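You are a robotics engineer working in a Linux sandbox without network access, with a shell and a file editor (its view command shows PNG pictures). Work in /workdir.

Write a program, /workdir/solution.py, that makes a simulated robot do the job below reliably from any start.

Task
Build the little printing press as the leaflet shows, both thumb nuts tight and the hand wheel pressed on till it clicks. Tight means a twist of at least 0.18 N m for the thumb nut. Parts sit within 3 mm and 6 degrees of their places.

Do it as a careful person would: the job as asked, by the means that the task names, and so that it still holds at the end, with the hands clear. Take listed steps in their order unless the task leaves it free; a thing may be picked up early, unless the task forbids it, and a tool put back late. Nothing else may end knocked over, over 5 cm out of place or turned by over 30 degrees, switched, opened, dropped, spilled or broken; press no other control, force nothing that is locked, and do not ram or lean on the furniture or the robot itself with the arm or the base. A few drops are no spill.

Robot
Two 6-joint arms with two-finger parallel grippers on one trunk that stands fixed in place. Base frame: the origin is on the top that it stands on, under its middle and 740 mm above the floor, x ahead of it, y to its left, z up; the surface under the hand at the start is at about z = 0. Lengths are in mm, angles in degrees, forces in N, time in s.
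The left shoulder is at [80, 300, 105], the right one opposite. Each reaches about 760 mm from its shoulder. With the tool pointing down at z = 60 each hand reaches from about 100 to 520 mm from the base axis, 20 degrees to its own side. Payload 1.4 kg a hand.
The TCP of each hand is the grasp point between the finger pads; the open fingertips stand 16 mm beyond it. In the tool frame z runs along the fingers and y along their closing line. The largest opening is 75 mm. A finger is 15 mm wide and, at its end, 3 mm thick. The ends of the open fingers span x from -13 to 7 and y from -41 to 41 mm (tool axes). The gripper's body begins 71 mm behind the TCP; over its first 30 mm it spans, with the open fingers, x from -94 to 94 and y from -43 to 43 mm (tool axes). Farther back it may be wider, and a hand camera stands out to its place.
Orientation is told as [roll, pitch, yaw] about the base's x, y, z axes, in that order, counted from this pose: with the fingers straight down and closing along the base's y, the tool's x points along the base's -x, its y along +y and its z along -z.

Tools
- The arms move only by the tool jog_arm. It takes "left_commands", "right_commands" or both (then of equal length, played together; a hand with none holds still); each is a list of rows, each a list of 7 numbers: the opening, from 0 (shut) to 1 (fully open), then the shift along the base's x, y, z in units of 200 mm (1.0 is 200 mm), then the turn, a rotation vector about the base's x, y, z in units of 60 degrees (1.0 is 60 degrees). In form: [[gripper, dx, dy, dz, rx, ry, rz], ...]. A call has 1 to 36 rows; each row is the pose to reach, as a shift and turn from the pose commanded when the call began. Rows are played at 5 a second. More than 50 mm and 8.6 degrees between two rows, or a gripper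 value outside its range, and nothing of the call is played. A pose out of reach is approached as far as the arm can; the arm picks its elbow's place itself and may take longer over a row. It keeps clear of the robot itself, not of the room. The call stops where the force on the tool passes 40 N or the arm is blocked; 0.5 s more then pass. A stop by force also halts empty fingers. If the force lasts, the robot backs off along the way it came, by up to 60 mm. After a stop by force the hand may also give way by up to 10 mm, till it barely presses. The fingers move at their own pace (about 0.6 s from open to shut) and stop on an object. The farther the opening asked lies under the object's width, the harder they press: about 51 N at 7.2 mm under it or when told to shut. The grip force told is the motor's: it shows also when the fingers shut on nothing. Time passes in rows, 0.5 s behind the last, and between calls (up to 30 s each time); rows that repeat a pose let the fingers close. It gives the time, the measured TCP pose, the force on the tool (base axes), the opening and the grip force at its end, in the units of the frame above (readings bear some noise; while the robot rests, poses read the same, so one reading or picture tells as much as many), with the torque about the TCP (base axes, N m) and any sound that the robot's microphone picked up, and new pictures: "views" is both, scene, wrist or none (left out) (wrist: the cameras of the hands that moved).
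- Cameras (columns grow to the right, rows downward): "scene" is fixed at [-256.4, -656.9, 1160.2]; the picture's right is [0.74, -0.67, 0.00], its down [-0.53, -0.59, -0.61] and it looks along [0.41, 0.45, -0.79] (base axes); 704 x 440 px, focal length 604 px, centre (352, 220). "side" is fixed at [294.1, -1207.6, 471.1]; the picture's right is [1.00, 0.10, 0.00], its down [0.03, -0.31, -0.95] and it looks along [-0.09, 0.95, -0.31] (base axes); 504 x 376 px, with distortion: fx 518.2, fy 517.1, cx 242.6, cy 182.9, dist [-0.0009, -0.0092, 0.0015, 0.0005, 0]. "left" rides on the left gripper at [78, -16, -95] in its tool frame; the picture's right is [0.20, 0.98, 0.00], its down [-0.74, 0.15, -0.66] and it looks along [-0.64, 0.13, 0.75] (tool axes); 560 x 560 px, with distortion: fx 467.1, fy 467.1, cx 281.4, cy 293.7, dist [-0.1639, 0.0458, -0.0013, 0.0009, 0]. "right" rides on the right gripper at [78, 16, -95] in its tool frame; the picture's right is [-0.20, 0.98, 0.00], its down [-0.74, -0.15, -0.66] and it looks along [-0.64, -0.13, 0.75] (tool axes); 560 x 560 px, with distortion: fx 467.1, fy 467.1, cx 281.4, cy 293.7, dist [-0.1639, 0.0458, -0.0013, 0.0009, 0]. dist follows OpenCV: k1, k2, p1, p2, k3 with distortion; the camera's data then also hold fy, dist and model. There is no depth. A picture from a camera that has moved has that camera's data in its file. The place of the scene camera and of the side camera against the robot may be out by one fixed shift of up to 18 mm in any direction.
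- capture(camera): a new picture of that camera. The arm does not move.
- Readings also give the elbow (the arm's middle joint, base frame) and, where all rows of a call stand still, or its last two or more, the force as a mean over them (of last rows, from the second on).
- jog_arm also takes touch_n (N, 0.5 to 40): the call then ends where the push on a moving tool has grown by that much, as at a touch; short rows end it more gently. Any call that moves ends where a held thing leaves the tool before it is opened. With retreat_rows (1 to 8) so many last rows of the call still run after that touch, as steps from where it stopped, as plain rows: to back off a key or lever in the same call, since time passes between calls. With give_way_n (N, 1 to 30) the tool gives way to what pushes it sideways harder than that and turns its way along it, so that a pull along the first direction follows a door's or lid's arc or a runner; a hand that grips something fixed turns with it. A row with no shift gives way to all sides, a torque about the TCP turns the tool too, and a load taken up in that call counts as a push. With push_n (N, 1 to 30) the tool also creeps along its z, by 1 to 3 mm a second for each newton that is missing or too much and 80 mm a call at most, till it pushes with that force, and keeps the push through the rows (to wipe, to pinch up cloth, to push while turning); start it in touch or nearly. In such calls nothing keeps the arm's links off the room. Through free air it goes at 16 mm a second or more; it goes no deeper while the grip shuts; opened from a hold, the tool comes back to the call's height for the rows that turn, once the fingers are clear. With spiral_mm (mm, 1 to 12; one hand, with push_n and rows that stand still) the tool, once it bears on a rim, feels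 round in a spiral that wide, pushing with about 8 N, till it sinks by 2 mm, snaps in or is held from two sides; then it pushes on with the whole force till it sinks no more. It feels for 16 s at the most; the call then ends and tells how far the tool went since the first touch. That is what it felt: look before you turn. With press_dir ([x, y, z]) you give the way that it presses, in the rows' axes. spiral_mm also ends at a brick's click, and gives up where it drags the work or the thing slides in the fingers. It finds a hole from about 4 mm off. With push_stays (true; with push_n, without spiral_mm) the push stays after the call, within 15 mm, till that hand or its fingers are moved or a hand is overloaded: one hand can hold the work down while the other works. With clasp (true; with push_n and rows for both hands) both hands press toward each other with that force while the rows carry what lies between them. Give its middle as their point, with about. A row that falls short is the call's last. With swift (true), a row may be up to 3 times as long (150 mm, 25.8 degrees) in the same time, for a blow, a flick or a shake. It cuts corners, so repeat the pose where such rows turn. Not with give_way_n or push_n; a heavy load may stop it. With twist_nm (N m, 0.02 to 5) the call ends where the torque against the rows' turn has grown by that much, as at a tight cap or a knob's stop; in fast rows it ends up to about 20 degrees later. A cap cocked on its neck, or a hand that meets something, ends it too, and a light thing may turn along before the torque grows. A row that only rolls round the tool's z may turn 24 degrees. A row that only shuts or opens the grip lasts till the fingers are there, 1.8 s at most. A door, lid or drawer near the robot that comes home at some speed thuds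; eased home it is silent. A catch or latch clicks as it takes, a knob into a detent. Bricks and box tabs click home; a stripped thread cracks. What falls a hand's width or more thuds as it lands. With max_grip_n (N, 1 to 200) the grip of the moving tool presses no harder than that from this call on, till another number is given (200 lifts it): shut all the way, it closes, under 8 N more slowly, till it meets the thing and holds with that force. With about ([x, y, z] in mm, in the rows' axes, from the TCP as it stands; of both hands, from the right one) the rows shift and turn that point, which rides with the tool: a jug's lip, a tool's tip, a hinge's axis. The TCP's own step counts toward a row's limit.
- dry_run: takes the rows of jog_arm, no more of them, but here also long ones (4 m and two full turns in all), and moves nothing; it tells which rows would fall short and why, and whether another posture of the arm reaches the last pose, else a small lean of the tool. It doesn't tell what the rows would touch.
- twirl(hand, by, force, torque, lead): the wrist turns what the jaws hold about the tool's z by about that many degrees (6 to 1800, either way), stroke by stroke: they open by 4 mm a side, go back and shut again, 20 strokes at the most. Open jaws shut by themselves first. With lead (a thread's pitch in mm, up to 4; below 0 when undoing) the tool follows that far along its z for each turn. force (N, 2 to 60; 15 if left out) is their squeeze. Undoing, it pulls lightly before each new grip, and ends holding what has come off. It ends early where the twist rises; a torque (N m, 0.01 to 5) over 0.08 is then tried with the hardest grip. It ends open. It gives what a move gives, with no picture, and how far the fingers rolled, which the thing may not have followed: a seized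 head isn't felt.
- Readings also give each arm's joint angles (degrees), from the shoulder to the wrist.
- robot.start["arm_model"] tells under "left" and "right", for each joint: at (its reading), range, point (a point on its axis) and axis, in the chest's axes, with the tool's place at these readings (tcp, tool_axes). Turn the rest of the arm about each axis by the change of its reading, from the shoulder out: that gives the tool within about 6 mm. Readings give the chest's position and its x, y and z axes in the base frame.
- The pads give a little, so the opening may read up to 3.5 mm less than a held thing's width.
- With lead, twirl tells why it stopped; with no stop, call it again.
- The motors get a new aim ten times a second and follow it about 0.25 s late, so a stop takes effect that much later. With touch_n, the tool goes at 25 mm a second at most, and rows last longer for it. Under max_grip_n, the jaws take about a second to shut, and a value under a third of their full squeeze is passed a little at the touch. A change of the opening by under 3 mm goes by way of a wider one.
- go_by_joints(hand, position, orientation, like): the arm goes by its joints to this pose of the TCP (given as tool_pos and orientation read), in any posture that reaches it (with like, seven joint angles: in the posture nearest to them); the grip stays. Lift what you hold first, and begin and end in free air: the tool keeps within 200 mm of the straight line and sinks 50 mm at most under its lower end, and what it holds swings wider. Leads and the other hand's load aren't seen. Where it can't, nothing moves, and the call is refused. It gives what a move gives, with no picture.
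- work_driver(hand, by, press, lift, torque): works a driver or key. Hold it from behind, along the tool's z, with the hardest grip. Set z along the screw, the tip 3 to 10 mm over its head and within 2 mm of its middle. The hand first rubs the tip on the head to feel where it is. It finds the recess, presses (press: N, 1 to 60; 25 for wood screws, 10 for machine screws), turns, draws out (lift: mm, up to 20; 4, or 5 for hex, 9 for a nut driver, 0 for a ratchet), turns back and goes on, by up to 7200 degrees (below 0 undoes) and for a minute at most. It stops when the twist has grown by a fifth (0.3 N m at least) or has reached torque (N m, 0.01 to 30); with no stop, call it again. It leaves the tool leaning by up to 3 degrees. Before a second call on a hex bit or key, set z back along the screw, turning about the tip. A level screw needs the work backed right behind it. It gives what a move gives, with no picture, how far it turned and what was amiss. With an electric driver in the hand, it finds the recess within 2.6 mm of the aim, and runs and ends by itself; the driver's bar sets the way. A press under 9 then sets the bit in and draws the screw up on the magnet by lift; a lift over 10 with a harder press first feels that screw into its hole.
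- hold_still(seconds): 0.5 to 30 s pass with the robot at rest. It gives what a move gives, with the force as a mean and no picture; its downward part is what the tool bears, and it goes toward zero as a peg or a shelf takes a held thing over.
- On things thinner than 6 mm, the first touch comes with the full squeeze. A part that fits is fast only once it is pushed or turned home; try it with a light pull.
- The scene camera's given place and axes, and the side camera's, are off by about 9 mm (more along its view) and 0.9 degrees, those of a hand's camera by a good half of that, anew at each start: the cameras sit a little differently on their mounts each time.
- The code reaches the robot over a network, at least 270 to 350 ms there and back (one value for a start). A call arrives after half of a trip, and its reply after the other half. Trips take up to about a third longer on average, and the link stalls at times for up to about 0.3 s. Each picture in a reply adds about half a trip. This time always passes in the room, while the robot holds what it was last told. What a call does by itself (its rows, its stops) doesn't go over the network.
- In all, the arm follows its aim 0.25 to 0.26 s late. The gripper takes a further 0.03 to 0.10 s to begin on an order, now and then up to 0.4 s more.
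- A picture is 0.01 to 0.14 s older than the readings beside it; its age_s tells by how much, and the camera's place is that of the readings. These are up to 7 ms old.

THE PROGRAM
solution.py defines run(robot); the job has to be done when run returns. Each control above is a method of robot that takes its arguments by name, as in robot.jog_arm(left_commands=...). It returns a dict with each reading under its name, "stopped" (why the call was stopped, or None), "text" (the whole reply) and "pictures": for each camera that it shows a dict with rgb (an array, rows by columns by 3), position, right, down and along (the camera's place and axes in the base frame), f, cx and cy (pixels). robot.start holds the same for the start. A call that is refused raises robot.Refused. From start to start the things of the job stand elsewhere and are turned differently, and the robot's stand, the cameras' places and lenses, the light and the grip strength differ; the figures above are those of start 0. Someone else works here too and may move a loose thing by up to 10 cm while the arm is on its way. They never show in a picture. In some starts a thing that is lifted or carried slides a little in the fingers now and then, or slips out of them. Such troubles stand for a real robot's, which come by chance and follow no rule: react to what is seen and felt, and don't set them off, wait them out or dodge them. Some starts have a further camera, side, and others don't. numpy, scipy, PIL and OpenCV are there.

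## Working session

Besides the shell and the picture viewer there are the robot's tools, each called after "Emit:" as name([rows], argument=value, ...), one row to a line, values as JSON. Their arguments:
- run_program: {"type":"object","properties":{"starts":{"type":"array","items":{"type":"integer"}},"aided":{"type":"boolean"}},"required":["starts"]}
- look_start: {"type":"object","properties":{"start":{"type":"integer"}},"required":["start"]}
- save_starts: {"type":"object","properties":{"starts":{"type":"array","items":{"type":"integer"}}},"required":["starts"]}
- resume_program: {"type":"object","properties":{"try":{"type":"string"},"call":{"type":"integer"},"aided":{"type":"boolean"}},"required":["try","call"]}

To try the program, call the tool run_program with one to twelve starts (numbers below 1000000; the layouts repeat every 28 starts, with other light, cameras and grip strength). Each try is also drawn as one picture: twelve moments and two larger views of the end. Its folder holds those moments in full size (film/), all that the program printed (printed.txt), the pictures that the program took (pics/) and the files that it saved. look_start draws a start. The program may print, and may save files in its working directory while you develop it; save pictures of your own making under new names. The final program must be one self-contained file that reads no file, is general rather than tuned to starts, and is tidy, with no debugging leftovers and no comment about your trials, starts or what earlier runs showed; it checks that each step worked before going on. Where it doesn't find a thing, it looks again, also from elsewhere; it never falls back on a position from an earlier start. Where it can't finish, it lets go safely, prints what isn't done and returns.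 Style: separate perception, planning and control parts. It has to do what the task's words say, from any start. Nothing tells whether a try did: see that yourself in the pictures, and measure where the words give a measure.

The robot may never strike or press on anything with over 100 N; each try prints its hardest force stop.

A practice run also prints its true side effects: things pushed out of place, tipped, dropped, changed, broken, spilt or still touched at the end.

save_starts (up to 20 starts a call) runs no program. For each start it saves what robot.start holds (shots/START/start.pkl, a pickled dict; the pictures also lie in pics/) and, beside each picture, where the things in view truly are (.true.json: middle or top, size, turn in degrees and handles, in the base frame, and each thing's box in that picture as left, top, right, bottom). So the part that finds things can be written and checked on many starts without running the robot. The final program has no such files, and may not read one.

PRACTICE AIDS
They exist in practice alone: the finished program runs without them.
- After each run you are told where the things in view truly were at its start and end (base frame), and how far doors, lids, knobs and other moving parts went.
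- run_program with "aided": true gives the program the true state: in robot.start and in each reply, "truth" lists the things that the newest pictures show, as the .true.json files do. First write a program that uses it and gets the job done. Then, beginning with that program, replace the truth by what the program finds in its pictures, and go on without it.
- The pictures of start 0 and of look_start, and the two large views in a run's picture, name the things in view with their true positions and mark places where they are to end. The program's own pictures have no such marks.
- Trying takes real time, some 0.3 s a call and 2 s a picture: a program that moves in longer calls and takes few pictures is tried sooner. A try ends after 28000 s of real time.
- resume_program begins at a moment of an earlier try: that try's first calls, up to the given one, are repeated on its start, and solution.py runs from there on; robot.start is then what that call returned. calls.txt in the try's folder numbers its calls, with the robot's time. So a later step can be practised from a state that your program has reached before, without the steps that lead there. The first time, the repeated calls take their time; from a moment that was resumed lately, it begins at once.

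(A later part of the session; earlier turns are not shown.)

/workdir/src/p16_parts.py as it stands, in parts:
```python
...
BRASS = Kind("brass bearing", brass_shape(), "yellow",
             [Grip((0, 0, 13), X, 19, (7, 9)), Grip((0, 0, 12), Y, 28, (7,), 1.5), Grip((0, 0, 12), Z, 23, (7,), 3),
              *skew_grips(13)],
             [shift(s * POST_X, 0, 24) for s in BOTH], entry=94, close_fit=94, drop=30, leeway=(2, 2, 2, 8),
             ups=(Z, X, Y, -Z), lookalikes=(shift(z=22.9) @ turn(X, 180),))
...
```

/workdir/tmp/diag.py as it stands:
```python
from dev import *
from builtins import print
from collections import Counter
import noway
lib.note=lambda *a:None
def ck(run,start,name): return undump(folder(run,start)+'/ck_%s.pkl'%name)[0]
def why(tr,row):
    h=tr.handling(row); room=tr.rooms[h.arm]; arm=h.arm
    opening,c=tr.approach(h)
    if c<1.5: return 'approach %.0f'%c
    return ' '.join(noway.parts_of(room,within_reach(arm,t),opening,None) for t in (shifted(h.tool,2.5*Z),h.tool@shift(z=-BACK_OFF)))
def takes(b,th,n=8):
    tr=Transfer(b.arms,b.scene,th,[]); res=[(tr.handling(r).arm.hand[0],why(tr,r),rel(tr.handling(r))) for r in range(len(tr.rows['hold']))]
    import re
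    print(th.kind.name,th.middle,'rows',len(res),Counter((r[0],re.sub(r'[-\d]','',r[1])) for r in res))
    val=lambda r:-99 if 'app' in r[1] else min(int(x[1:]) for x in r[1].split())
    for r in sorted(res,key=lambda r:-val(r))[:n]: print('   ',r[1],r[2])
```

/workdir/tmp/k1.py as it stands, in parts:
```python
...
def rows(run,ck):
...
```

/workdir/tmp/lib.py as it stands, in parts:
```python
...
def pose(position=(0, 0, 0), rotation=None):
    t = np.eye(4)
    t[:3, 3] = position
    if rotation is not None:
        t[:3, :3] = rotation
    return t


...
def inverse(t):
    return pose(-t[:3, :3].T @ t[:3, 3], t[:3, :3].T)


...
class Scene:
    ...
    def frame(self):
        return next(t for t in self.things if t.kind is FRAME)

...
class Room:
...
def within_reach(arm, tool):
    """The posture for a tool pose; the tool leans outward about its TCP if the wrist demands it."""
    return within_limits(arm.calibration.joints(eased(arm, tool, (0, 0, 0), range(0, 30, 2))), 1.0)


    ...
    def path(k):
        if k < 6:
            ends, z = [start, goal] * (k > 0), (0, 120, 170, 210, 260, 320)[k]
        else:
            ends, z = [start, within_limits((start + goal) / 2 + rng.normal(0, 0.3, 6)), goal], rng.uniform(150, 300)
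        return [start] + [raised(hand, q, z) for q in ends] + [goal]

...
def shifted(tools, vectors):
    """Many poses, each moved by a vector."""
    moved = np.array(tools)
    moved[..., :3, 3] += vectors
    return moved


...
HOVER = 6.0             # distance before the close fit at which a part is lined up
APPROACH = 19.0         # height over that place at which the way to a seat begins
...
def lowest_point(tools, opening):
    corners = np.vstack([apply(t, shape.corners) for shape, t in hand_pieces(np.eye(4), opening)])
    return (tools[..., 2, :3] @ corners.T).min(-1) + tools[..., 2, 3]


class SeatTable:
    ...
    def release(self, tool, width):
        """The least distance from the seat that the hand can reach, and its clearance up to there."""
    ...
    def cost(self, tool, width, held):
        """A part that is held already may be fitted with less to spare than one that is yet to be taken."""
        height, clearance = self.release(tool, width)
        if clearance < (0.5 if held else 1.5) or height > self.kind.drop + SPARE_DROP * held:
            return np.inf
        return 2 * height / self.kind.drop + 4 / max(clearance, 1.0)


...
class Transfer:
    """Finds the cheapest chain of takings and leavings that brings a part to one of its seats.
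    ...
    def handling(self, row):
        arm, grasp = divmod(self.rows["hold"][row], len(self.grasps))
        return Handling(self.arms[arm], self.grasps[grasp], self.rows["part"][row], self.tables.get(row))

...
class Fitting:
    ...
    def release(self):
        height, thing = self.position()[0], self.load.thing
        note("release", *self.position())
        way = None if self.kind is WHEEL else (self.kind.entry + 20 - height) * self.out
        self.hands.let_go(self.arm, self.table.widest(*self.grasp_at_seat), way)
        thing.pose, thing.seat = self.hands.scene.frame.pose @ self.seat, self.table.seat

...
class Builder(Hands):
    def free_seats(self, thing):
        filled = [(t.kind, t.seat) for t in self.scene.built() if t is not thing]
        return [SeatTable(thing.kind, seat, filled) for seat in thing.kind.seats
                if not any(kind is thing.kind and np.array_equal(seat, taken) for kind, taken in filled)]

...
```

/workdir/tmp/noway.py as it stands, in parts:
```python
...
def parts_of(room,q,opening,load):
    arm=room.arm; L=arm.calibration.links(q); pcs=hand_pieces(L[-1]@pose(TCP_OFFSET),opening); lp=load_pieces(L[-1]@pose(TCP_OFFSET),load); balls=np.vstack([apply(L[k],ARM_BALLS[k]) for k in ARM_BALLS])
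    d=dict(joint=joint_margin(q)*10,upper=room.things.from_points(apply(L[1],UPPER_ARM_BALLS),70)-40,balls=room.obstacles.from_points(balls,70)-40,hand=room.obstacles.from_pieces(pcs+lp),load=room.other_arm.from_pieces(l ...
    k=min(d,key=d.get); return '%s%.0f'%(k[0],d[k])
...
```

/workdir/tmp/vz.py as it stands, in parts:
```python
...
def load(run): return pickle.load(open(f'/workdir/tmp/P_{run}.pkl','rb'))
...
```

View /workdir/runs/036_start199/film.png

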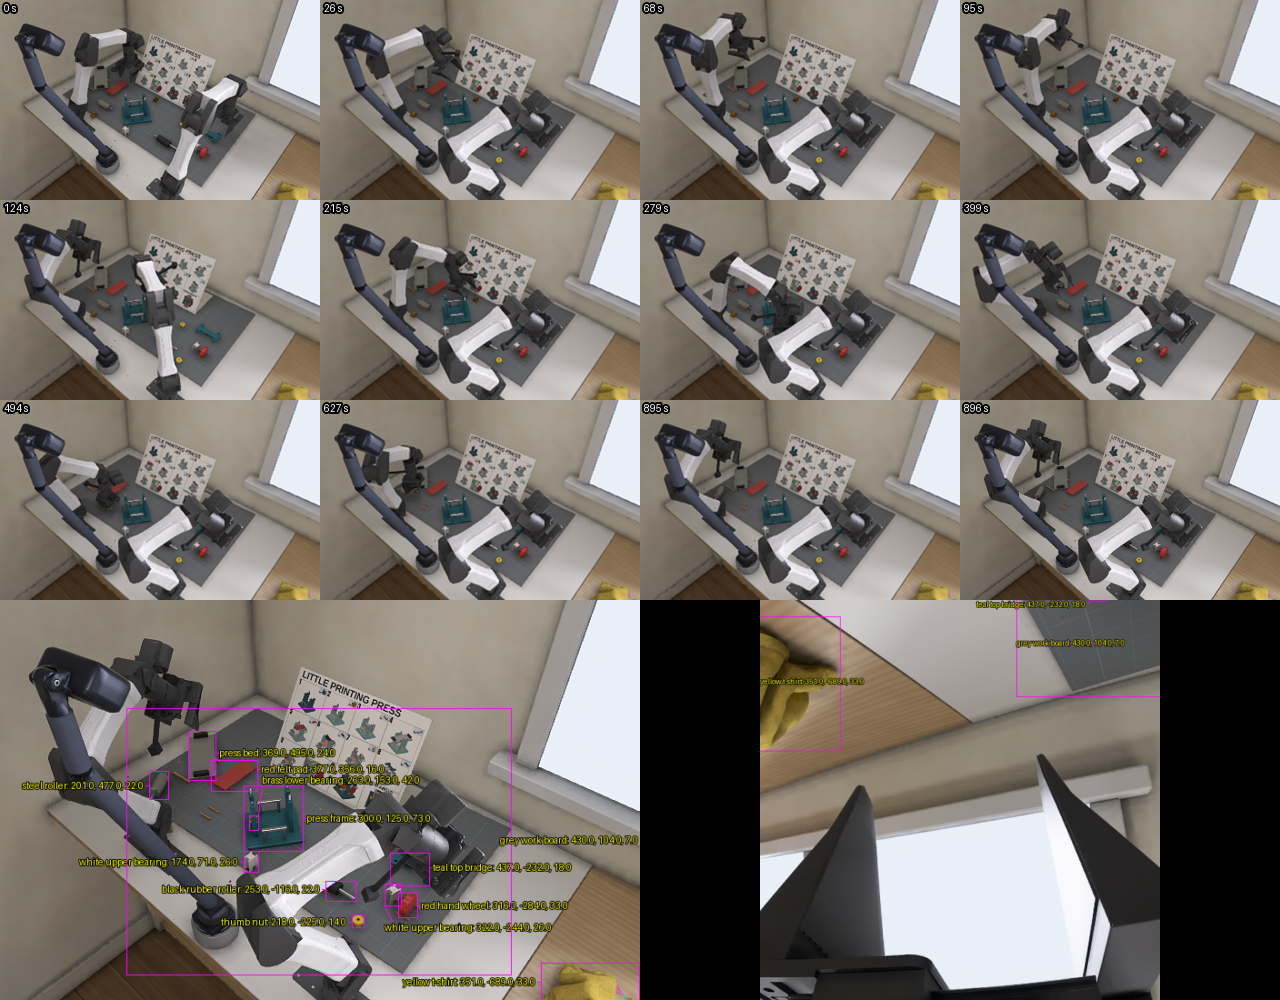

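View /workdir/runs/036_start212/film.png

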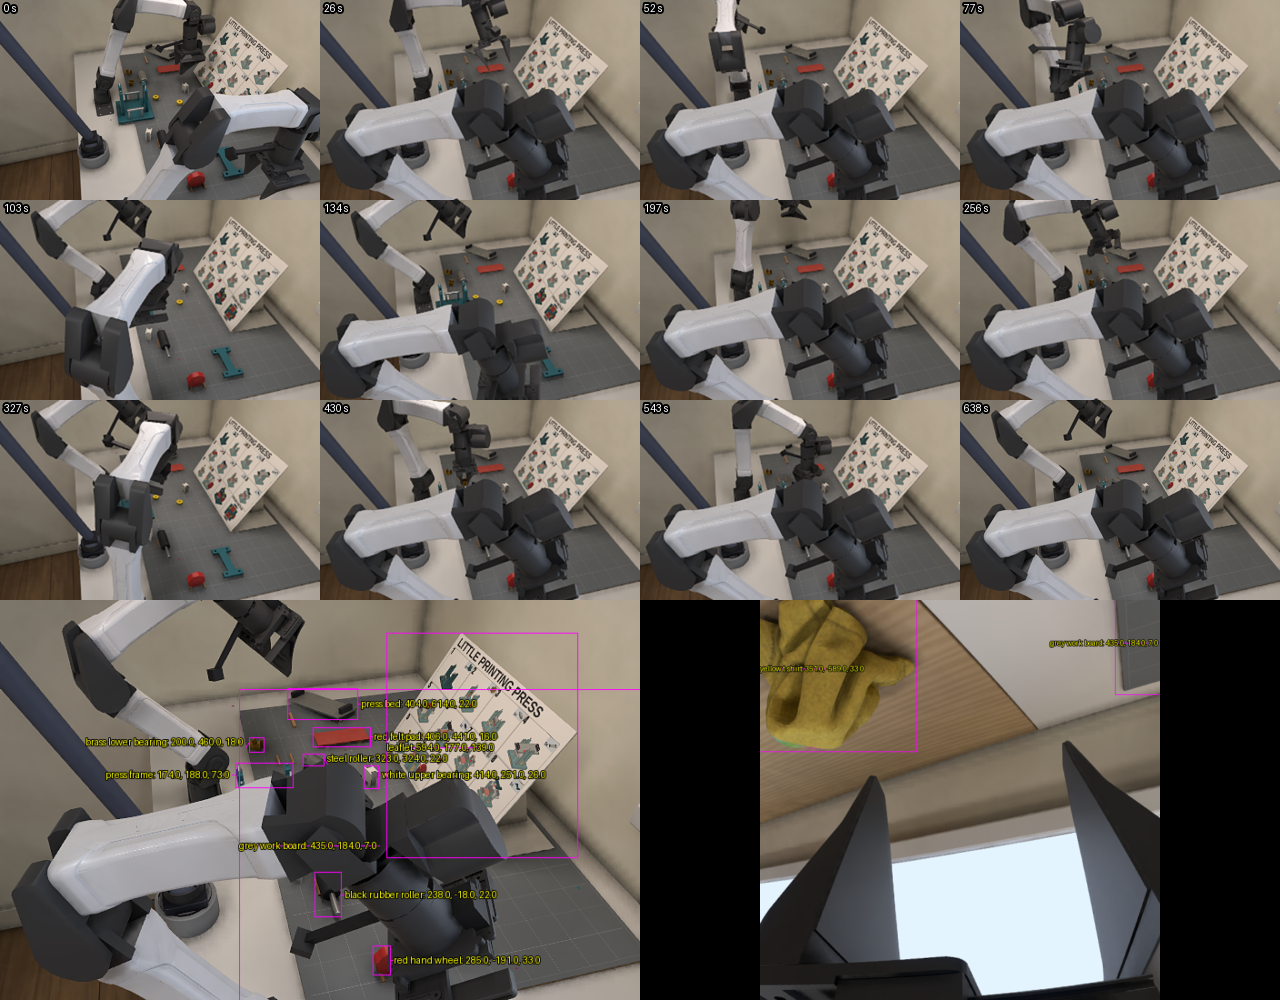

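```bash
cd /workdir; export OMP_NUM_THREADS=1; cat > tmp/g2.py <<'E'
import sys; sys.path.insert(0,'/workdir/tmp')
from diag import *
from builtins import print
import pickle
log=pickle.load(open('runs/036_start199/log.pkl','rb'))
print(type(log),len(log),type(log[5]),log[5][0] if isinstance(log[5],tuple) else None)
last=None
for k,e in enumerate(log):
    r=e[-1]
    for t in (r.get('truth') or []) if isinstance(r,dict) else []:
        if 'brass' in t['name']:
            m=t.get('middle')
            if m[1]>250 and (last is None or np.abs(np.array(m)-last).max()>0.6):
                print(k,{a:b for a,b in t.items() if a!='box'}); last=np.array(m)
b=ck(36,212,'brass0')
th=[t for t in b.scene.things if t.kind is BRASS and t.seat is None][0]
tr=Transfer(b.arms,b.scene,th,b.free_seats(th))
for r in range(len(tr.rows['hold'])):
    if tr.rows['station'][r]!=1: continue
    h=tr.handling(r); local=inverse(b.scene.frame.pose)@h.tool
    c=h.table.cost(local,h.grasp.width,False)
    if np.isfinite(c):
        out=b.scene.frame.pose[:3,:3]@th.kind.way_out
        ways=(h.table.release(local,h.grasp.width)[0]*out,(th.kind.entry+HOVER)*out+APPROACH*Z)
        print(round(c,1),[noway.parts_of(tr.rooms[h.arm],within_reach(h.arm,shifted(h.tool,w)),h.grasp.width+5,None) for w in ways],rel(h),round(float(lowest_point(inverse(h.part)@h.tool,30)),1))
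E
python3 tmp/g2.py; sed -n 1,60p src/p16_parts.py | grep -n "BRASS" ; grep -n -A12 "^BRASS" src/p16_parts.py; grep -n -B1 -A6 "^ARM_FOOT\|^FOOT_GUARD\|^UPPER_ARM_GUARD\|^ARM_LINKS" src/p1*.py; cat tmp/noway.py
```

```text
<class 'list'> 302 <class 'tuple'> 6
159:BRASS = Kind("brass bearing", brass_shape(), "yellow",
160-             [Grip((0, 0, 13), X, 19, (7, 9)), Grip((0, 0, 12), Y, 28, (7,), 1.5), Grip((0, 0, 12), Z, 23, (7,), 3),
161-              *skew_grips(13)],
162-             [shift(s * POST_X, 0, 24) for s in BOTH], entry=94, close_fit=94, drop=30, leeway=(2, 2, 2, 8),
163-             ups=(Z, X, Y, -Z), lookalikes=(shift(z=22.9) @ turn(X, 180),))
164-STEEL = Kind("steel roller", roller_shape(57.6, "steel"), "steel",
165-             [Grip((x, 0, 0), Y, 32, (7, 5.5, 9), abs(x) / 12) for x in (0, 4, -4, 8, -8)],
166-             [shift(z=41)], entry=82, drop=18, guided=False, leeway=(4, 3, 3, 6), chocks=7, round_about=X, marks=38)
167-BED = Kind("bed", bed_shape(), "black", [Grip((0, 89, 15), Y, 12, (7,)), Grip((0, 89, 15), Y, 12, (5, 3.5), 3)],
168-           [shift(z=57)], entry=61, close_fit=61, sink=4.2, guided=False, leeway=(2.5, 12, 2, 8), slides=True, marks=89)
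169-PAD = Kind("felt pad", Shape([box(27.9, 64.9, (0, 3.7), 0.5, "red")], step=2.5), "red",
170-           [Grip((0, y, 2), X, 56, (4, 1.5), y / 30) for y in (0, 15, 25, 35, 45)]
171-           + [Grip((0, y, 2), X, 56, (1, 0, -1), 7) for y in (48, 56)],
src/p16_parts.py-212-HAND_TIPS = [(x, side * y, z) for x, y, z in ((0, 40, 16), (-45, 50, -30), (-100, 60, -60), (100, 30, -90)) for side in BOTH]
src/p16_parts.py:213:ARM_LINKS = {1: Shape([box(34, 40, (-30, 295))], step=50),
src/p16_parts.py-214-             2: Shape([box((-90, 30), 40, (-30, 50)), box((-90, -30), 32, (0, 280))], step=50),
src/p16_parts.py-215-             3: Shape([box((-80, 35), 36, (-35, 110))], step=50)}
src/p16_parts.py-216-ARM_BALLS = {2: [(-60, 0, z) for z in range(40, 250, 35)], 3: [(0, 0, 0), (0, 0, 74), (-45, 0, 74)]}
src/p16_parts.py-217-UPPER_ARM_BALLS = [(-6, 0, z) for z in range(70, 270, 24)]
src/p16_parts.py-218-ARM_BALL_RADIUS = 40.0
src/p16_parts.py:219:ARM_FOOT = Shape([cylinder(2, 44, (-105, 30)), box(38, 102, (-105, -99))], step=50)
src/p16_parts.py-220-# The robot itself keeps a hand out of these spaces around its own arm.
src/p16_parts.py:221:FOOT_GUARD = Shape([cylinder(2, 50, (-105, 10)), box(52, 116, (-105, -86))], step=50)
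src/p16_parts.py:222:UPPER_ARM_GUARD = Shape([Solid([(*p, z) for z, r in ((-46, 14), (-28, 40), (0, 49), (50, 49), (85, 35))
src/p16_parts.py-223-                                for p in circle(r, sides=16)]), cylinder(2, 35, (0, 295))], step=50)
src/p16_parts.py-224-MAST = Shape([cylinder(2, 53, (0, 55)), cylinder(2, 45, (0, 115)),
src/p16_parts.py-225-              cylinder(2, 25, (0, 600)).moved(shift(z=100) @ turn(Y, -20))], step=50)
src/p16_parts.py-226-TABLE = block(600, 600, (-20, 0))
src/p16_parts.py-227-
src/p16_parts.py-228-
import lib
from lib import *
from builtins import print
def parts_of(room,q,opening,load):
    arm=room.arm; L=arm.calibration.links(q); pcs=hand_pieces(L[-1]@pose(TCP_OFFSET),opening); lp=load_pieces(L[-1]@pose(TCP_OFFSET),load); balls=np.vstack([apply(L[k],ARM_BALLS[k]) for k in ARM_BALLS])
    d=dict(joint=joint_margin(q)*10,upper=room.things.from_points(apply(L[1],UPPER_ARM_BALLS),70)-40,balls=room.obstacles.from_points(balls,70)-40,hand=room.obstacles.from_pieces(pcs+lp),load=room.other_arm.from_pieces(lp),other=min(room.other_arm.from_pieces(pcs,60),room.other_arm.from_points(balls,100)-40)-25,self=2.5*(room.own_clearance(q,opening,load)-2.5))
    k=min(d,key=d.get); return '%s%.0f'%(k[0],d[k])
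def explain(room,start,goal,opening,load):
    hand=room.arm.hand; out=['NOWAY %s %s %s -> %s %s'%(hand,np.degrees(start).round(),forward(hand,start)[:3,3].round(),np.degrees(goal).round(),forward(hand,goal)[:3,3].round())]
    if np.isnan(goal).any(): return out[0]
    for z in (170,260):
        way=[start,raised(hand,start,z),raised(hand,goal,z),goal]; st,_=resample(hand,way,25)
        out.append('  z%d '%z+' '.join(parts_of(room,q,opening,load) for q in st))
    return '\n'.join(out)
def hook(say):
    pp=lib.plan_path
    def plan_path(room,start,goal,opening,load=None):
        r=pp(room,start,goal,opening,load)
        if r is None: say(explain(room,start,goal,opening,load))
        return r
    lib.plan_path=plan_pathTraceback (most recent call last):
  File "/workdir/tmp/g2.py", line 13, in <module>
    if m[1]>250 and (last is None or np.abs(np.array(m)-last).max()>0.6):
       ~^^^
TypeError: 'NoneType' object is not subscriptable
```

```bash
cd /workdir; export OMP_NUM_THREADS=1; sed -i "s/m=t.get('middle')/m=t.get('middle') or t.get('pos') or t.get('top') or next(v for v in t.values() if isinstance(v,list) and len(v)==3)/" tmp/g2.py; python3 tmp/g2.py
```

```text
<class 'list'> 302 <class 'tuple'> 6
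0 {'name': 'brass lower bearing', 'centre': [145.0, 283.0, 16.0], 'size': [19.0, 28.0, 23.0], 'yaw': 102.0, 'tilt': 21, 'foot_top_z': [0.0, 33.0]}
142 {'name': 'brass lower bearing', 'centre': [119.0, 326.0, 12.0], 'size': [19.0, 28.0, 23.0], 'yaw': 56.0, 'tilt': 0, 'foot_top_z': [0.0, 23.0]}
143 {'name': 'brass lower bearing', 'centre': [116.0, 332.0, 12.0], 'size': [19.0, 28.0, 23.0], 'yaw': 57.0, 'tilt': 0, 'foot_top_z': [0.0, 23.0]}
2.2 ['s-35', 'j10'] l tcp[128. 200.  49.] lean38 w19 q[-19. -46. 152.  67.  39.  67.] g[-0.  7. 19.] 3.6
2.8 ['s-31', 'h17'] l tcp[128. 200.  50.] lean30 w19 q[-31. -45. 150.  65.  29.  55.] g[-0.  6. 20.] 3.8
2.8 ['s-18', 'h18'] l tcp[128. 199.  51.] lean23 w19 q[-41. -41. 147.  64.  21.  46.] g[-0.  5. 21.] 4.2
3.0 ['s-11', 'h18'] l tcp[128. 198.  51.] lean15 w19 q[-49. -35. 145.  64.  14.  40.] g[-0.  4. 21.] 4.7
2.6 ['s-9', 'h17'] l tcp[128. 196.  52.] lean8 w19 q[-55. -28. 142.  65.   8.  34.] g[-0.  2. 22.] 5.3
1.8 ['s-12', 'h17'] l tcp[128. 195.  52.] lean0 w19 q[-60. -21. 139.  67.   3.  30.] g[-0.  1. 22.] 6.1
2.6 ['s-36', 'j10'] l tcp[128. 199.  48.] lean38 w19 q[-19. -46. 152.  67.  39.  66.] g[-0.  5. 18.] 2.0
2.7 ['s-30', 'h18'] l tcp[128. 199.  48.] lean30 w19 q[-31. -45. 150.  64.  29.  55.] g[-0.  5. 18.] 2.1
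2.7 ['s-17', 'h17'] l tcp[128. 198.  49.] lean23 w19 q[-41. -41. 148.  63.  21.  46.] g[-0.  4. 19.] 2.3
3.1 ['s-11', 'h17'] l tcp[128. 197.  49.] lean15 w19 q[-49. -35. 145.  63.  14.  39.] g[-0.  3. 19.] 2.7
2.6 ['s-8', 'h17'] l tcp[128. 196.  50.] lean8 w19 q[-55. -28. 142.  65.   8.  34.] g[-0.  2. 20.] 3.3
1.8 ['s-11', 'h17'] l tcp[128. 195.  50.] lean0 w19 q[-60. -21. 139.  67.   3.  30.] g[-0.  1. 20.] 4.1
2.2 ['h4', 'h18'] r tcp[128. 185.  46.] lean60 w19 q[ 81.  17. 123. -23.  -7.  -2.] g[-0.  8. 16.] -34.4
1.2 ['h3', 'h17'] r tcp[128. 186.  47.] lean52 w19 q[ 82.  18. 115.  -9.  -6.  -2.] g[-0.  8. 17.] -16.7
1.5 ['h5', 'h18'] r tcp[128. 187.  48.] lean45 w19 q[ 82.  21. 105.   5.  -6.  -3.] g[-0.  7. 18.] 1.5
2.0 ['h3', 'h18'] r tcp[128. 187.  49.] lean38 w19 q[82. 25. 95. 19. -6. -3.] g[-0.  7. 19.] 3.6
2.2 ['o-6', 'o9'] r tcp[128. 188.  50.] lean30 w19 q[82. 31. 83. 33. -5. -3.] g[-0.  6. 20.] 3.8
1.9 ['o-16', 'o-1'] r tcp[128. 189.  51.] lean23 w19 q[82. 38. 69. 47. -5. -4.] g[-0.  5. 21.] 4.2
2.5 ['h3', 'h17'] r tcp[128. 187.  45.] lean60 w19 q[ 81.  17. 123. -23.  -7.  -2.] g[-0.  7. 15.] -35.4
1.3 ['h4', 'h16'] r tcp[128. 188.  46.] lean52 w19 q[ 82.  18. 115.  -9.  -6.  -2.] g[-0.  6. 16.] -17.9
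1.8 ['h3', 'h17'] r tcp[128. 188.  47.] lean45 w19 q[ 82.  21. 105.   5.  -6.  -3.] g[-0.  6. 17.] 0.1
1.9 ['h4', 'h17'] r tcp[128. 189.  48.] lean38 w19 q[82. 26. 95. 19. -6. -3.] g[-0.  5. 18.] 2.0
2.6 ['o-7', 'o8'] r tcp[128. 189.  48.] lean30 w19 q[82. 31. 83. 33. -5. -3.] g[-0.  5. 18.] 2.1
2.0 ['o-17', 'o-1'] r tcp[128. 190.  49.] lean23 w19 q[82. 39. 69. 47. -5. -4.] g[-0.  4. 19.] 2.3
```

```bash
cd /workdir; export OMP_NUM_THREADS=1; python3 tmp/lg.py 36 199 136 146 | cut -c1-260; cat tmp/lg.py; sed -n 138,146p runs/036_start199/calls.txt | cut -c1-200; cat > tmp/g3.py <<'E'
import pickle,numpy as np
log=pickle.load(open('runs/036_start199/log.pkl','rb'))
for k,e in enumerate(log[:150]):
    r=e[-1]
    for t in (r.get('truth') or []):
        if 'brass' in t['name'] and t['centre'][1]>250: print(k,r.get('t'),t['centre'],t['yaw'],t.get('tilt'),end=' | ')
E
python3 tmp/g3.py
```

```text
136 l 20 [  42.    13.7 -148.9 -125.3  -77.9   53.4   40. ] [261.0, 220.6, 124.4] [-20.   2.   0. 127.  75.  42.  46.] F [3. 0. 1.]  
137 l 3 [75.  0.  0.  0.  0.  0.  0.] [260.7, 219.4, 124.8] [-20.   2.   0. 127.  75.  42.  46.] F [-0.  1.  0.]  
138 capture {'camera': 'left'}
139 l 14 [ 75.    7.4 -51.7 -26.6  43.1   7.1  -5.3] [267.8, 167.3, 98.7] [ 15.  -2.   0. 115.  73.  79.  90.] F [ 1. -1.  1.]  
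140 capture {'camera': 'left'}
141 l 23 [ 75.  -95.2 118.3 -21.2 -17.3  10.6 -73.1] [173.0, 285.6, 78.1] [  3.   3.   0. 124.  81.  88.   3.] F [ 3. -2.  1.]  
142 capture {'camera': 'left'}
143 l 13 [ 75.    0.6   0.1  -0.3 -28.3  -0.2 -52.6] [174.9, 286.1, 75.0] [ 14.   0.   0. 125.  82.  84. -47.] F [1. 0. 0.]  
144 capture {'camera': 'left'}
145 l 27 [ 75.   60.6 -92.3 109.8  11.5  10.5 141.8] [233.8, 193.9, 185.7] [  2. -31.   0. 121.  77.  69.  89.] F [ 0. -1.  1.]  
146 capture {'camera': 'left'}
"""lg.py RUN START A B: calls"""
from dev import *
from builtins import print
log=pickle.load(open(folder(int(sys.argv[1]),int(sys.argv[2]))+'/log.pkl','rb'))
for n,name,k,rep in log:
    if int(sys.argv[3])<=n<=int(sys.argv[4]):
        h=[x for x in('left','right') if x+'_commands' in k]
        if not h: print(n,name,k); continue
        h=h[0]; rows=np.array(k[h+'_commands'])
        print(n,h[0],len(rows),(rows[-1]*[75,200,200,200,60,60,60]).round(1),rep[h+'_tool_pos'],np.round(rep[h+'_joint angles']),'F',np.round(rep[h+'_contact_force']),rep['stopped'] or '',{a:b for a,b in rep.items() if 'reach' in a or a=='heard'} or '')
138 364.2 s capture
139 368.6 s jog_arm
140 368.9 s capture
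141 375.8 s jog_arm
142 376.2 s capture
143 380.3 s jog_arm
144 380.7 s capture
145 395.0 s jog_arm
146 395.3 s capture
0 2.0 [145.0, 283.0, 16.0] 102.0 21 | 1 5.9 [145.0, 283.0, 16.0] 102.0 21 | 2 8.0 [145.0, 283.0, 16.0] 102.0 21 | 3 11.9 [145.0, 283.0, 16.0] 102.0 21 | 4 19.2 [145.0, 283.0, 16.0] 102.0 21 | 5 None [145.0, 283.0, 16.0] 102.0 21 | 6 22.1 [145.0, 283.0, 16.0] 102.0 21 | 7 None [145.0, 283.0, 16.0] 102.0 21 | 8 25.7 [145.0, 283.0, 16.0] 102.0 21 | 9 None [145.0, 283.0, 16.0] 102.0 21 | 10 29.2 [145.0, 283.0, 16.0] 102.0 21 | 11 None [145.0, 283.0, 16.0] 102.0 21 | 12 33.7 [145.0, 283.0, 16.0] 102.0 21 | 13 None [145.0, 283.0, 16.0] 102.0 21 | 14 38.9 [145.0, 283.0, 16.0] 102.0 21 | 15 None [145.0, 283.0, 16.0] 102.0 21 | 16 45.0 [145.0, 283.0, 16.0] 102.0 21 | 17 None [145.0, 283.0, 16.0] 102.0 21 | 18 48.7 [145.0, 283.0, 16.0] 102.0 21 | 19 None [145.0, 283.0, 16.0] 102.0 21 | 20 56.6 [145.0, 283.0, 16.0] 102.0 21 | 21 None [145.0, 283.0, 16.0] 102.0 21 | 22 62.0 [145.0, 283.0, 16.0] 102.0 21 | 23 None [145.0, 283.0, 16.0] 102.0 21 | 24 67.8 [145.0, 283.0, 16.0] 102.0 21 | 25 None [145.0, 283.0, 16.0] 102.0 21 | 26 71.5 [145.0, 283.0, 16.0] 102.0 21 | 27 None [145.0, 283.0, 16.0] 102.0 21 | 28 75.1 [145.0, 283.0, 16.0] 102.0 21 | 29 None [145.0, 283.0, 16.0] 102.0 21 | 30 80.7 [145.0, 283.0, 16.0] 102.0 21 | 31 None [145.0, 283.0, 16.0] 102.0 21 | 32 87.5 [145.0, 283.0, 16.0] 102.0 21 | 33 89.4 [145.0, 283.0, 16.0] 102.0 21 | 34 None [145.0, 283.0, 16.0] 102.0 21 | 35 95.1 [145.0, 283.0, 16.0] 102.0 21 | 36 None [145.0, 283.0, 16.0] 102.0 21 | 37 100.9 [145.0, 283.0, 16.0] 102.0 21 | 38 104.8 [145.0, 283.0, 16.0] 102.0 21 | 39 None [145.0, 283.0, 16.0] 102.0 21 | 40 108.0 [145.0, 283.0, 16.0] 102.0 21 | 41 None [145.0, 283.0, 16.0] 102.0 21 | 42 111.3 [145.0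, 283.0, 16.0] 102.0 21 | 43 None [145.0, 283.0, 16.0] 102.0 21 | 44 116.3 [145.0, 283.0, 16.0] 102.0 21 | 45 None [145.0, 283.0, 16.0] 102.0 21 | 46 123.4 [145.0, 283.0, 16.0] 102.0 21 | 47 124.7 [145.0, 283.0, 16.0] 102.0 21 | 48 None [145.0, 283.0, 16.0] 102.0 21 | 49 129.3 [145.0, 283.0, 16.0] 102.0 21 | 50 None [145.0, 283.0, 16.0] 102.0 21 | 51 135.3 [145.0, 283.0, 16.0] 102.0 21 | 52 None [145.0, 283.0, 16.0] 102.0 21 | 53 139.8 [145.0, 283.0, 16.0] 102.0 21 | 54 None [145.0, 283.0, 16.0] 102.0 21 | 55 144.3 [145.0, 283.0, 16.0] 102.0 21 | 56 None [145.0, 283.0, 16.0] 102.0 21 | 57 147.6 [145.0, 283.0, 16.0] 102.0 21 | 58 None [145.0, 283.0, 16.0] 102.0 21 | 59 154.4 [145.0, 283.0, 16.0] 102.0 21 | 60 156.2 [145.0, 283.0, 16.0] 102.0 21 | 61 None [145.0, 283.0, 16.0] 102.0 21 | 62 162.2 [145.0, 283.0, 16.0] 102.0 21 | 63 None [145.0, 283.0, 16.0] 102.0 21 | 64 166.4 [145.0, 283.0, 16.0] 102.0 21 | 65 None [145.0, 283.0, 16.0] 102.0 21 | 66 200.8 [145.0, 283.0, 16.0] 102.0 21 | 67 205.6 [145.0, 283.0, 16.0] 102.0 21 | 68 None [145.0, 283.0, 16.0] 102.0 21 | 69 210.0 [145.0, 283.0, 16.0] 102.0 21 | 70 None [145.0, 283.0, 16.0] 102.0 21 | 71 214.6 [145.0, 283.0, 16.0] 102.0 21 | 72 None [145.0, 283.0, 16.0] 102.0 21 | 73 218.9 [145.0, 283.0, 16.0] 102.0 21 | 74 None [145.0, 283.0, 16.0] 102.0 21 | 75 225.9 [145.0, 283.0, 16.0] 102.0 21 | 76 233.0 [145.0, 283.0, 16.0] 102.0 21 | 77 235.9 [145.0, 283.0, 16.0] 102.0 21 | 78 None [145.0, 283.0, 16.0] 102.0 21 | 79 238.9 [145.0, 283.0, 16.0] 102.0 21 | 80 240.3 [145.0, 283.0, 16.0] 102.0 21 | 81 241.6 [145.0, 283.0, 16.0] 102.0 21 | 82 242.9 [145.0, 283.0, 16.0] 102.0 21 | 83 243.9 [145.0, 283.0, 16.0] 102.0 21 | 84 246.1 [145.0, 283.0, 16.0] 102.0 21 | 85 247.6 [145.0, 283.0, 16.0] 102.0 21 | 86 248.8 [145.0, 283.0, 16.0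] 102.0 21 | 87 249.9 [145.0, 283.0, 16.0] 102.0 21 | 88 251.0 [145.0, 283.0, 16.0] 102.0 21 | 89 252.6 [145.0, 283.0, 16.0] 102.0 21 | 90 255.3 [145.0, 283.0, 16.0] 102.0 21 | 91 257.1 [145.0, 283.0, 16.0] 102.0 21 | 92 None [145.0, 283.0, 16.0] 102.0 21 | 93 263.5 [145.0, 283.0, 16.0] 102.0 21 | 94 None [145.0, 283.0, 16.0] 102.0 21 | 95 266.8 [145.0, 283.0, 16.0] 102.0 21 | 96 268.4 [145.0, 283.0, 16.0] 102.0 21 | 97 269.5 [145.0, 283.0, 16.0] 102.0 21 | 98 270.6 [145.0, 283.0, 16.0] 102.0 21 | 99 272.7 [145.0, 283.0, 16.0] 102.0 21 | 100 274.6 [145.0, 283.0, 16.0] 102.0 21 | 101 276.3 [145.0, 283.0, 16.0] 102.0 21 | 102 279.0 [145.0, 283.0, 16.0] 102.0 21 | 103 284.0 [145.0, 283.0, 16.0] 102.0 21 | 104 288.9 [145.0, 283.0, 16.0] 102.0 21 | 105 None [145.0, 283.0, 16.0] 102.0 21 | 106 296.8 [145.0, 283.0, 16.0] 102.0 21 | 107 None [145.0, 283.0, 16.0] 102.0 21 | 108 300.5 [145.0, 283.0, 16.0] 102.0 21 | 109 305.2 [145.0, 283.0, 16.0] 102.0 21 | 110 None [145.0, 283.0, 16.0] 102.0 21 | 111 308.1 [145.0, 283.0, 16.0] 102.0 21 | 112 309.2 [145.0, 283.0, 16.0] 102.0 21 | 113 311.2 [145.0, 283.0, 16.0] 102.0 21 | 114 312.3 [145.0, 283.0, 16.0] 102.0 21 | 115 314.0 [145.0, 283.0, 16.0] 102.0 21 | 116 316.6 [145.0, 283.0, 16.0] 102.0 21 | 117 318.3 [145.0, 283.0, 16.0] 102.0 21 | 118 None [145.0, 283.0, 16.0] 102.0 21 | 119 323.2 [145.0, 283.0, 16.0] 102.0 21 | 120 None [145.0, 283.0, 16.0] 102.0 21 | 121 326.3 [145.0, 283.0, 16.0] 102.0 21 | 122 327.5 [145.0, 283.0, 16.0] 102.0 21 | 123 328.8 [145.0, 283.0, 16.0] 102.0 21 | 124 330.2 [145.0, 283.0, 16.0] 102.0 21 | 125 331.2 [145.0, 283.0, 16.0] 102.0 21 | 126 None [145.0, 283.0, 16.0] 102.0 21 | 127 334.3 [145.0, 283.0, 16.0] 102.0 21 | 128 336.4 [145.0, 283.0, 16.0] 102.0 21 | 129 339.1 [145.0, 283.0, 16.0] 102.0 21 | 130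 343.2 [145.0, 283.0, 16.0] 102.0 21 | 131 345.2 [145.0, 283.0, 16.0] 102.0 21 | 132 346.8 [145.0, 283.0, 16.0] 102.0 21 | 133 350.5 [145.0, 283.0, 16.0] 102.0 21 | 134 356.9 [145.0, 283.0, 16.0] 102.0 21 | 135 362.1 [145.0, 283.0, 16.0] 102.0 21 | 136 363.8 [145.0, 283.0, 16.0] 102.0 21 | 137 None [145.0, 283.0, 16.0] 102.0 21 | 138 368.6 [145.0, 283.0, 16.0] 102.0 21 | 139 None [145.0, 283.0, 16.0] 102.0 21 | 140 375.8 [145.0, 283.0, 16.0] 102.0 21 | 141 None [145.0, 283.0, 16.0] 102.0 21 | 142 380.3 [119.0, 326.0, 12.0] 56.0 0 | 143 None [116.0, 332.0, 12.0] 57.0 0 | 144 395.0 [116.0, 332.0, 12.0] 57.0 0 | 145 None [116.0, 332.0, 12.0] 57.0 0 | 146 398.4 [116.0, 332.0, 12.0] 57.0 0 | 147 None [116.0, 332.0, 12.0] 57.0 0 | 148 402.6 [116.0, 332.0, 12.0] 57.0 0 | 149 None [116.0, 332.0, 12.0] 57.0 0 | 
```

```bash
cd /workdir; cat src/p80_eyes.py; sed -n 180,240p src/p16_parts.py
```

```text
# =============================================================================
# CONTROL: going about and looking
# =============================================================================

TALLEST_PART = 150.0
WORK_AREA = np.array([[20.0, -440.0], [590.0, 690.0]])
LOW_SPACE = (block((-200, 900), 1200, (0, TALLEST_PART)), np.eye(4))
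UNSEEN = [(block((500, 900), 1200, (0, 900)), np.eye(4)), (block(900, (560, 900), (0, 900)), np.eye(4))]


class Workplace:
    """The two arms in their scene: planned moves, pictures, and what these tell of the parts."""

    def __init__(self, robot):
        self.robot, self.scene, self.area = robot, Scene(), WORK_AREA
        self.arms = left, right = [Arm(robot, hand) for hand in SIDES]
        left.other, right.other = right, left

    def go(self, arm, goal, alone=True):
        """Moves an arm to a posture along a clear path, once the other arm is out of the way."""
        if alone:
            self.park(arm.other)
        path = plan_path(Room(arm, self.scene), arm.rest, goal, arm.opening, arm.carried)
        if path is None:
            raise Setback(f"the {arm.hand} arm has no clear way")
        arm.travel(path, 0.6 if arm.load else 1.0)

    def park(self, arm):
        if not arm.parked:
            self.go(arm, arm.parking, alone=False)

    def open_hand(self, arm):
        if arm.grip < 1 and not arm.load and Room(arm, self.scene).clearance(arm.q, MAX_OPENING) > 5:
            arm.set_opening(MAX_OPENING)

    def look(self, arm):
        picture = arm.look()
        self.scene.cast_on([picture])
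        return picture

    def cover(self, arm, points, pictures, take, need=2.0, detail=36):
        """Adds pictures until each point is shown well enough, as far as the arm can show it."""
        need = need - sum((shown(p, points) for p in pictures), np.zeros(len(points)))
        survey = Survey(Room(arm, self.scene, other_q=arm.other.parking), points)
        while (q := survey.next(np.maximum(need, 0), len(points) / detail)) is not None:
            with suppress(Setback):
                self.go(arm, q)
                self.open_hand(arm)
                pictures.append(take(arm))
                need -= shown(pictures[-1], points)

    def calibrate(self):
        """Calibrates both arms and returns pictures of all that they reach, taken from above any part."""
        self.scene.fixtures, self.scene.bounds = [(MAST, np.eye(4))], [LOW_SPACE] + UNSEEN
        for arm in self.arms:
            arm.line(shift(z=TALLEST_PART - 8 - arm.aim[2, 3]) @ arm.aim, speed=0.5)
            arm.travel([arm.rest, raised(arm.hand, arm.rest, TALLEST_PART + 55), arm.parking])
        points, pictures = ground_points(*self.area, 20).reshape(-1, 3), {arm: [] for arm in self.arms}
        for arm, taken in pictures.items():
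            for need in (2, 4, 6):
                if len(arm.calibration.sightings) < 6:
                    self.cover(arm, points[SIDES[arm.hand] * (points[:, 1] - 100) > -80], taken, Arm.capture, need)
                    arm.calibration.learn_afresh([p.sighting for p in taken if p.sighting is not None])
            if len(arm.calibration.sightings) < 3:
                raise Setback(f"the {arm.hand} camera does not show the grid of the work board")
        tie_together(*[arm.calibration for arm in self.arms], self.robot.start)
        for arm, taken in pictures.items():
            for picture in taken:
                arm.place(picture)
        return pictures

    def map_out(self, taken):
        """Finds the board, the leaflet and the walls in each arm's pictures; returns all the pictures."""
        scene, base, pictures = self.scene, self.arms[0].calibration.base, sum(taken.values(), [])
        scene.board, foot = find_board_and_leaflet(pictures)
        scene.fixtures, scene.feet = [(MAST, base), (LEAFLET, pose(foot))], [(ARM_FOOT, arm.foot) for arm in self.arms]
        scene.cast_on(pictures)
        for arm in self.arms:
            arm.lens.grey[:] = board_grey(taken[arm], scene.board)
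        wall = find_side_wall(pictures, base, scene.board)
        scene.bounds = [LOW_SPACE, (block((-10, 400), 1200, (0, 900)), shift(scene.board[1, 0])),
                        (block(900, (-15, 400), (0, 900)), base @ shift(y=wall))]
        self.area = np.array([[WORK_AREA[0, 0], scene.board[0, 1] - 130], [WORK_AREA[1, 0], wall - 20]])
        return pictures

    def take_stock(self):
        """Finds all that the work needs, then frees the space down to the table for the arms."""
        scene, pictures = self.scene, self.map_out(self.calibrate())
        find_parts(STOCK, scene, pictures, self.area)
        if scene.missing():
            self.search(scene.missing(), self.area, pictures, need=3, detail=150)
        if FRAME in scene.missing():
            raise Setback("the frame is not to be seen")
        scene.cast_on(pictures)
        scene.rests = [(t.kind, t.pose) for t in scene.loose() if t.kind.chocks or not t.kind.small]
        scene.wood = find_strips(pictures, scene.board)
        right = min([scene.board[0, 1] - 95] + [t.middle[1] - 120 for t in scene.things])
        scene.bounds = scene.bounds[1:] + [(block((130, 900), (-600, 0), (0, 130)), shift(y=right))]
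        scene.things += [Thing(kind, scene.frame.pose, lying=False) for kind in scene.missing()]
        self.orient_frame(pictures)

    def search(self, kinds, area, pictures, need=2.0, detail=36):
        """Looks over an area, adding to the pictures, and returns those of the parts that lie in it."""
        area = np.clip(area, *self.area)
        points = ground_points(*area, 20).reshape(-1, 3)
        points = points[[Obstacles(self.scene.fixtures).from_points(p[None], 1) > 0 for p in points]]
        for arm in self.arms_near(points.mean(0)):
            self.cover(arm, points, pictures, self.look, need, detail)
        return find_parts(kinds, self.scene, pictures, area) if pictures else []

    def seek(self, kind, near):
        """The pose of a part that has gone astray, looked for ever farther from a point."""
        pictures = []
        for radius, need, detail in ((130, 2, 12), (130, 4, 36), (300, 2.5, 36), (1500, 3, 150)):
            for thing in self.search([kind], near[:2] + [[-radius], [radius]], pictures, need, detail):
                there = kind is FRAME or self.look_over(thing)
                self.scene.things.remove(thing)
                if there:
                    return thing.pose
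        raise Setback(f"the {kind.name} is not to be found")

    def arms_near(self, point):
        return sorted(self.arms, key=lambda a: (a.holding, np.linalg.norm(point - arm_base(a.hand)) + 130 * a.parked))

    def view(self, point, distance, earlier=(), direction=Z, see=None, arm=None):
        """A picture of a point, from another side than the earlier pictures, or None."""
        shun = [p.pose[:3, 3] - point for p in earlier]
        for arm in [arm, arm.other] if arm else self.arms_near(point):
            room = Room(arm, self.scene, other_q=arm.other.parking)
            views = plan_views(room, point, distance * np.array([1, 0.85, 0.7, 1.25, 1.6]), direction, shun, see=see)
            for q, _ in itertools.islice(views, 4):
                with suppress(Setback):
                    self.go(arm, q)
                    self.open_hand(arm)
                    return self.look(arm)
        return None

    def examine(self, thing, fitter, arm=None):
        """Fits a thing to two close pictures, or to more while it stays in doubt; None if there is no view of it."""
        kind, pictures, fit = thing.kind, [], None
        top = thing.middle + (apply(thing.pose, kind.shape.corners)[:, 2].max() + 3 - thing.middle[2]) * Z
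        for enough in (None, 0.55, WELL_SEEN, 0.0):
            views = (self.view(thing.middle, 120 + 1.3 * kind.radius, pictures, see=see, arm=arm) for see in (top[None], None))
            pictures += itertools.islice(filter(None, views), 1)
            self.scene.cast_on(pictures, [thing])
            if enough is not None and sum(len(outline(kind.shape, thing.pose, p).points) for p in pictures) > 40:
                fit = fitter(thing, self.scene, pictures)
                note("examine", kind.name, len(pictures), fit.score, fit.support, difference(thing.pose, fit.pose) / RADIANS)
                if not (0.25 < fit.score < enough or fit.in_doubt or 0 < fit.support < 180):
                    break
        return fit

    def look_over(self, thing, arm=None, fitter=settle_pose):
        """Brings the pose of a thing up to date; False if it is seen not to be there."""
        fit = self.examine(thing, fitter, arm)
        if fit and fit.score > WELL_SEEN:
            self.scene.place(thing, fit.pose)
        return fit is None or fit.score > WELL_SEEN

    def locate(self, thing, arm=None, fitter=settle_pose):
        """Finds out where a thing lies now."""
        if thing.lying and self.look_over(thing, arm, fitter):
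            return
        astray = [thing] + self.scene.built() * (thing.kind is FRAME)
        for part in astray:
            part.lying = False
        self.scene.place(thing, self.seek(thing.kind, thing.middle))
        for part in astray:
            part.lying = True

    def orient_frame(self, pictures):
        """Tells the frame's front from its back by the name plate."""
        frame, views = self.scene.frame, []
        self.locate(frame)
        for side in [turn(Z, 180 * k) for k in range(6)]:
            evidence = name_plate_evidence(frame.pose, pictures + views)
            note("name plate", evidence)
            if abs(evidence) > 1.5:
                break
            plate, outward = apply(frame.pose @ side, NAME_PLATE), -(frame.pose @ side)[:3, 1]
            views += filter(None, [self.view(plate.mean(0), 190, views, outward + Z, plate + 2 * outward)])
        if evidence < 0:
            frame.pose = frame.pose @ turn(Z, 180)
              Grip((0, 0, 30), Y, 28, (6, 9), 1.5), *skew_grips(30)],
             [shift(s * POST_X, 0, 77.5) for s in BOTH], entry=40.5, close_fit=40.5, drop=22, leeway=(2, 2, 2, 8),
             ups=(Z, X, Y, -Z), lookalikes=(shift(z=39.9) @ turn(X, 180),))
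BRIDGE = Kind("bridge", bridge_shape(), "teal",
              [Grip((0, 0, 4), Y, 26, (7, 2.5, 0.5)), Grip((POST_X, 0, 4), Y, 64, (7, 2.5), 3, 14)],
              [shift(z=POST_TOP)], entry=16, close_fit=16,
              alike=HALF_TURN + tuple(shift(z=7.8) @ turn(a, 180) for a in (X, Y)))
NUT = Kind("thumb nut", nut_shape(), "yellow", [Grip((0, 0, 11), Y, 25, (5,))],
           [shift(s * POST_X, -s * STUD_Y, 126) for s in BOTH], entry=8, close_fit=8, sink=1.1,
           leeway=(2.5, 2.5, 9, 10), alike=SAME, round_about=Z, ups=(Z, -Z, X))
WHEEL = Kind("hand wheel", wheel_shape(), "red", [Grip((16, 0, 0), Y, 54, (8, 5)), Grip((16, 0, 20), X, 16, (7,), 2.5)],
             [shift(62.5, 0, 83)], entry=17, close_fit=13, sink=6, leeway=(3.5, 2.5, 2.5, 6), chocks=8, alike=SAME,
             round_about=X, ups=(Z, -X), way_out=X, lookalikes=(shift(32.4) @ turn(Z, 180),))
STOCK = [FRAME, BRASS, BRASS, STEEL, BED, PAD, BLACK, WHITE, WHITE, BRIDGE, NUT, NUT, WHEEL]
SEARCH_ORDER = [(FRAME,), (BRIDGE,), (PAD,), (WHEEL,), (BRASS, NUT), (BED,), (BLACK,), (STEEL,), (WHITE,)]


def finger_solids(side):
    """One finger in the tool frame, as four pieces from its tip to its root."""
    levels = [(15.9, (-7.6, 5.1), (0.3, 3.3)), (-12.5, (-28.8, 6.4), (0.3, 7.3)), (-37.4, (-54, 6.0), (2.0, 18.5)),
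              (-50, (-81, 5.8), (3.0, 24.2)), (-55, (-105, 6.0), (2.0, 26)), (-70, (-105, 6.5), (0.3, 27))]
    rings = [[(x, side * y, z) for x in xs for y in ys] for z, xs, ys in levels]
    return [Solid(sum(rings[a:b], []), 0.4) for a, b in ((0, 2), (1, 3), (2, 4), (3, 6))]


FINGERS = {side: Shape(finger_solids(side)) for side in BOTH}
FINGERTIPS = {side: Shape(FINGERS[side].solids[:1], step=50, grain=3.5) for side in BOTH}
FINGER_ROOTS = {side: Shape(FINGERS[side].solids[1:], step=50, grain=6.0) for side in BOTH}
PALM = Shape([box((-96, 8), 43, (-100, -71))], step=50, grain=7.0)
HAND_MOTOR = Shape([cylinder(2, 32, (-200, -95), (-44, 0))], step=50, grain=11.0)
CAMERA_BRACKET = Shape([box((64, 106), 36, (-126, -82)), box((-20, 80), 30, (-136, -108))], step=50, grain=11.0)
CAMERA_DEPTH, CAMERA_RADIUS = 11.0, 17.0
HAND_TIPS = [(x, side * y, z) for x, y, z in ((0, 40, 16), (-45, 50, -30), (-100, 60, -60), (100, 30, -90)) for side in BOTH]
ARM_LINKS = {1: Shape([box(34, 40, (-30, 295))], step=50),
             2: Shape([box((-90, 30), 40, (-30, 50)), box((-90, -30), 32, (0, 280))], step=50),
             3: Shape([box((-80, 35), 36, (-35, 110))], step=50)}
ARM_BALLS = {2: [(-60, 0, z) for z in range(40, 250, 35)], 3: [(0, 0, 0), (0, 0, 74), (-45, 0, 74)]}
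UPPER_ARM_BALLS = [(-6, 0, z) for z in range(70, 270, 24)]
ARM_BALL_RADIUS = 40.0
ARM_FOOT = Shape([cylinder(2, 44, (-105, 30)), box(38, 102, (-105, -99))], step=50)
# The robot itself keeps a hand out of these spaces around its own arm.
FOOT_GUARD = Shape([cylinder(2, 50, (-105, 10)), box(52, 116, (-105, -86))], step=50)
UPPER_ARM_GUARD = Shape([Solid([(*p, z) for z, r in ((-46, 14), (-28, 40), (0, 49), (50, 49), (85, 35))
                                for p in circle(r, sides=16)]), cylinder(2, 35, (0, 295))], step=50)
MAST = Shape([cylinder(2, 53, (0, 55)), cylinder(2, 45, (0, 115)),
              cylinder(2, 25, (0, 600)).moved(shift(z=100) @ turn(Y, -20))], step=50)
TABLE = block(600, 600, (-20, 0))


def finger_pieces(tool, opening):
    return [(FINGERS[side], tool @ shift(y=side * opening / 2)) for side in BOTH]


def hand_pieces(tool, opening):
    fingers = [(part[side], tool @ shift(y=side * opening / 2)) for part in (FINGERTIPS, FINGER_ROOTS) for side in BOTH]
    return [(CAMERA_BRACKET, tool), (PALM, tool), (HAND_MOTOR, tool)] + fingers


def load_pieces(tool, load):
    """The placed shape of a load, which is a shape and its pose in the tool frame, or None."""
    return [(load[0], tool @ load[1])] if load else []
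```

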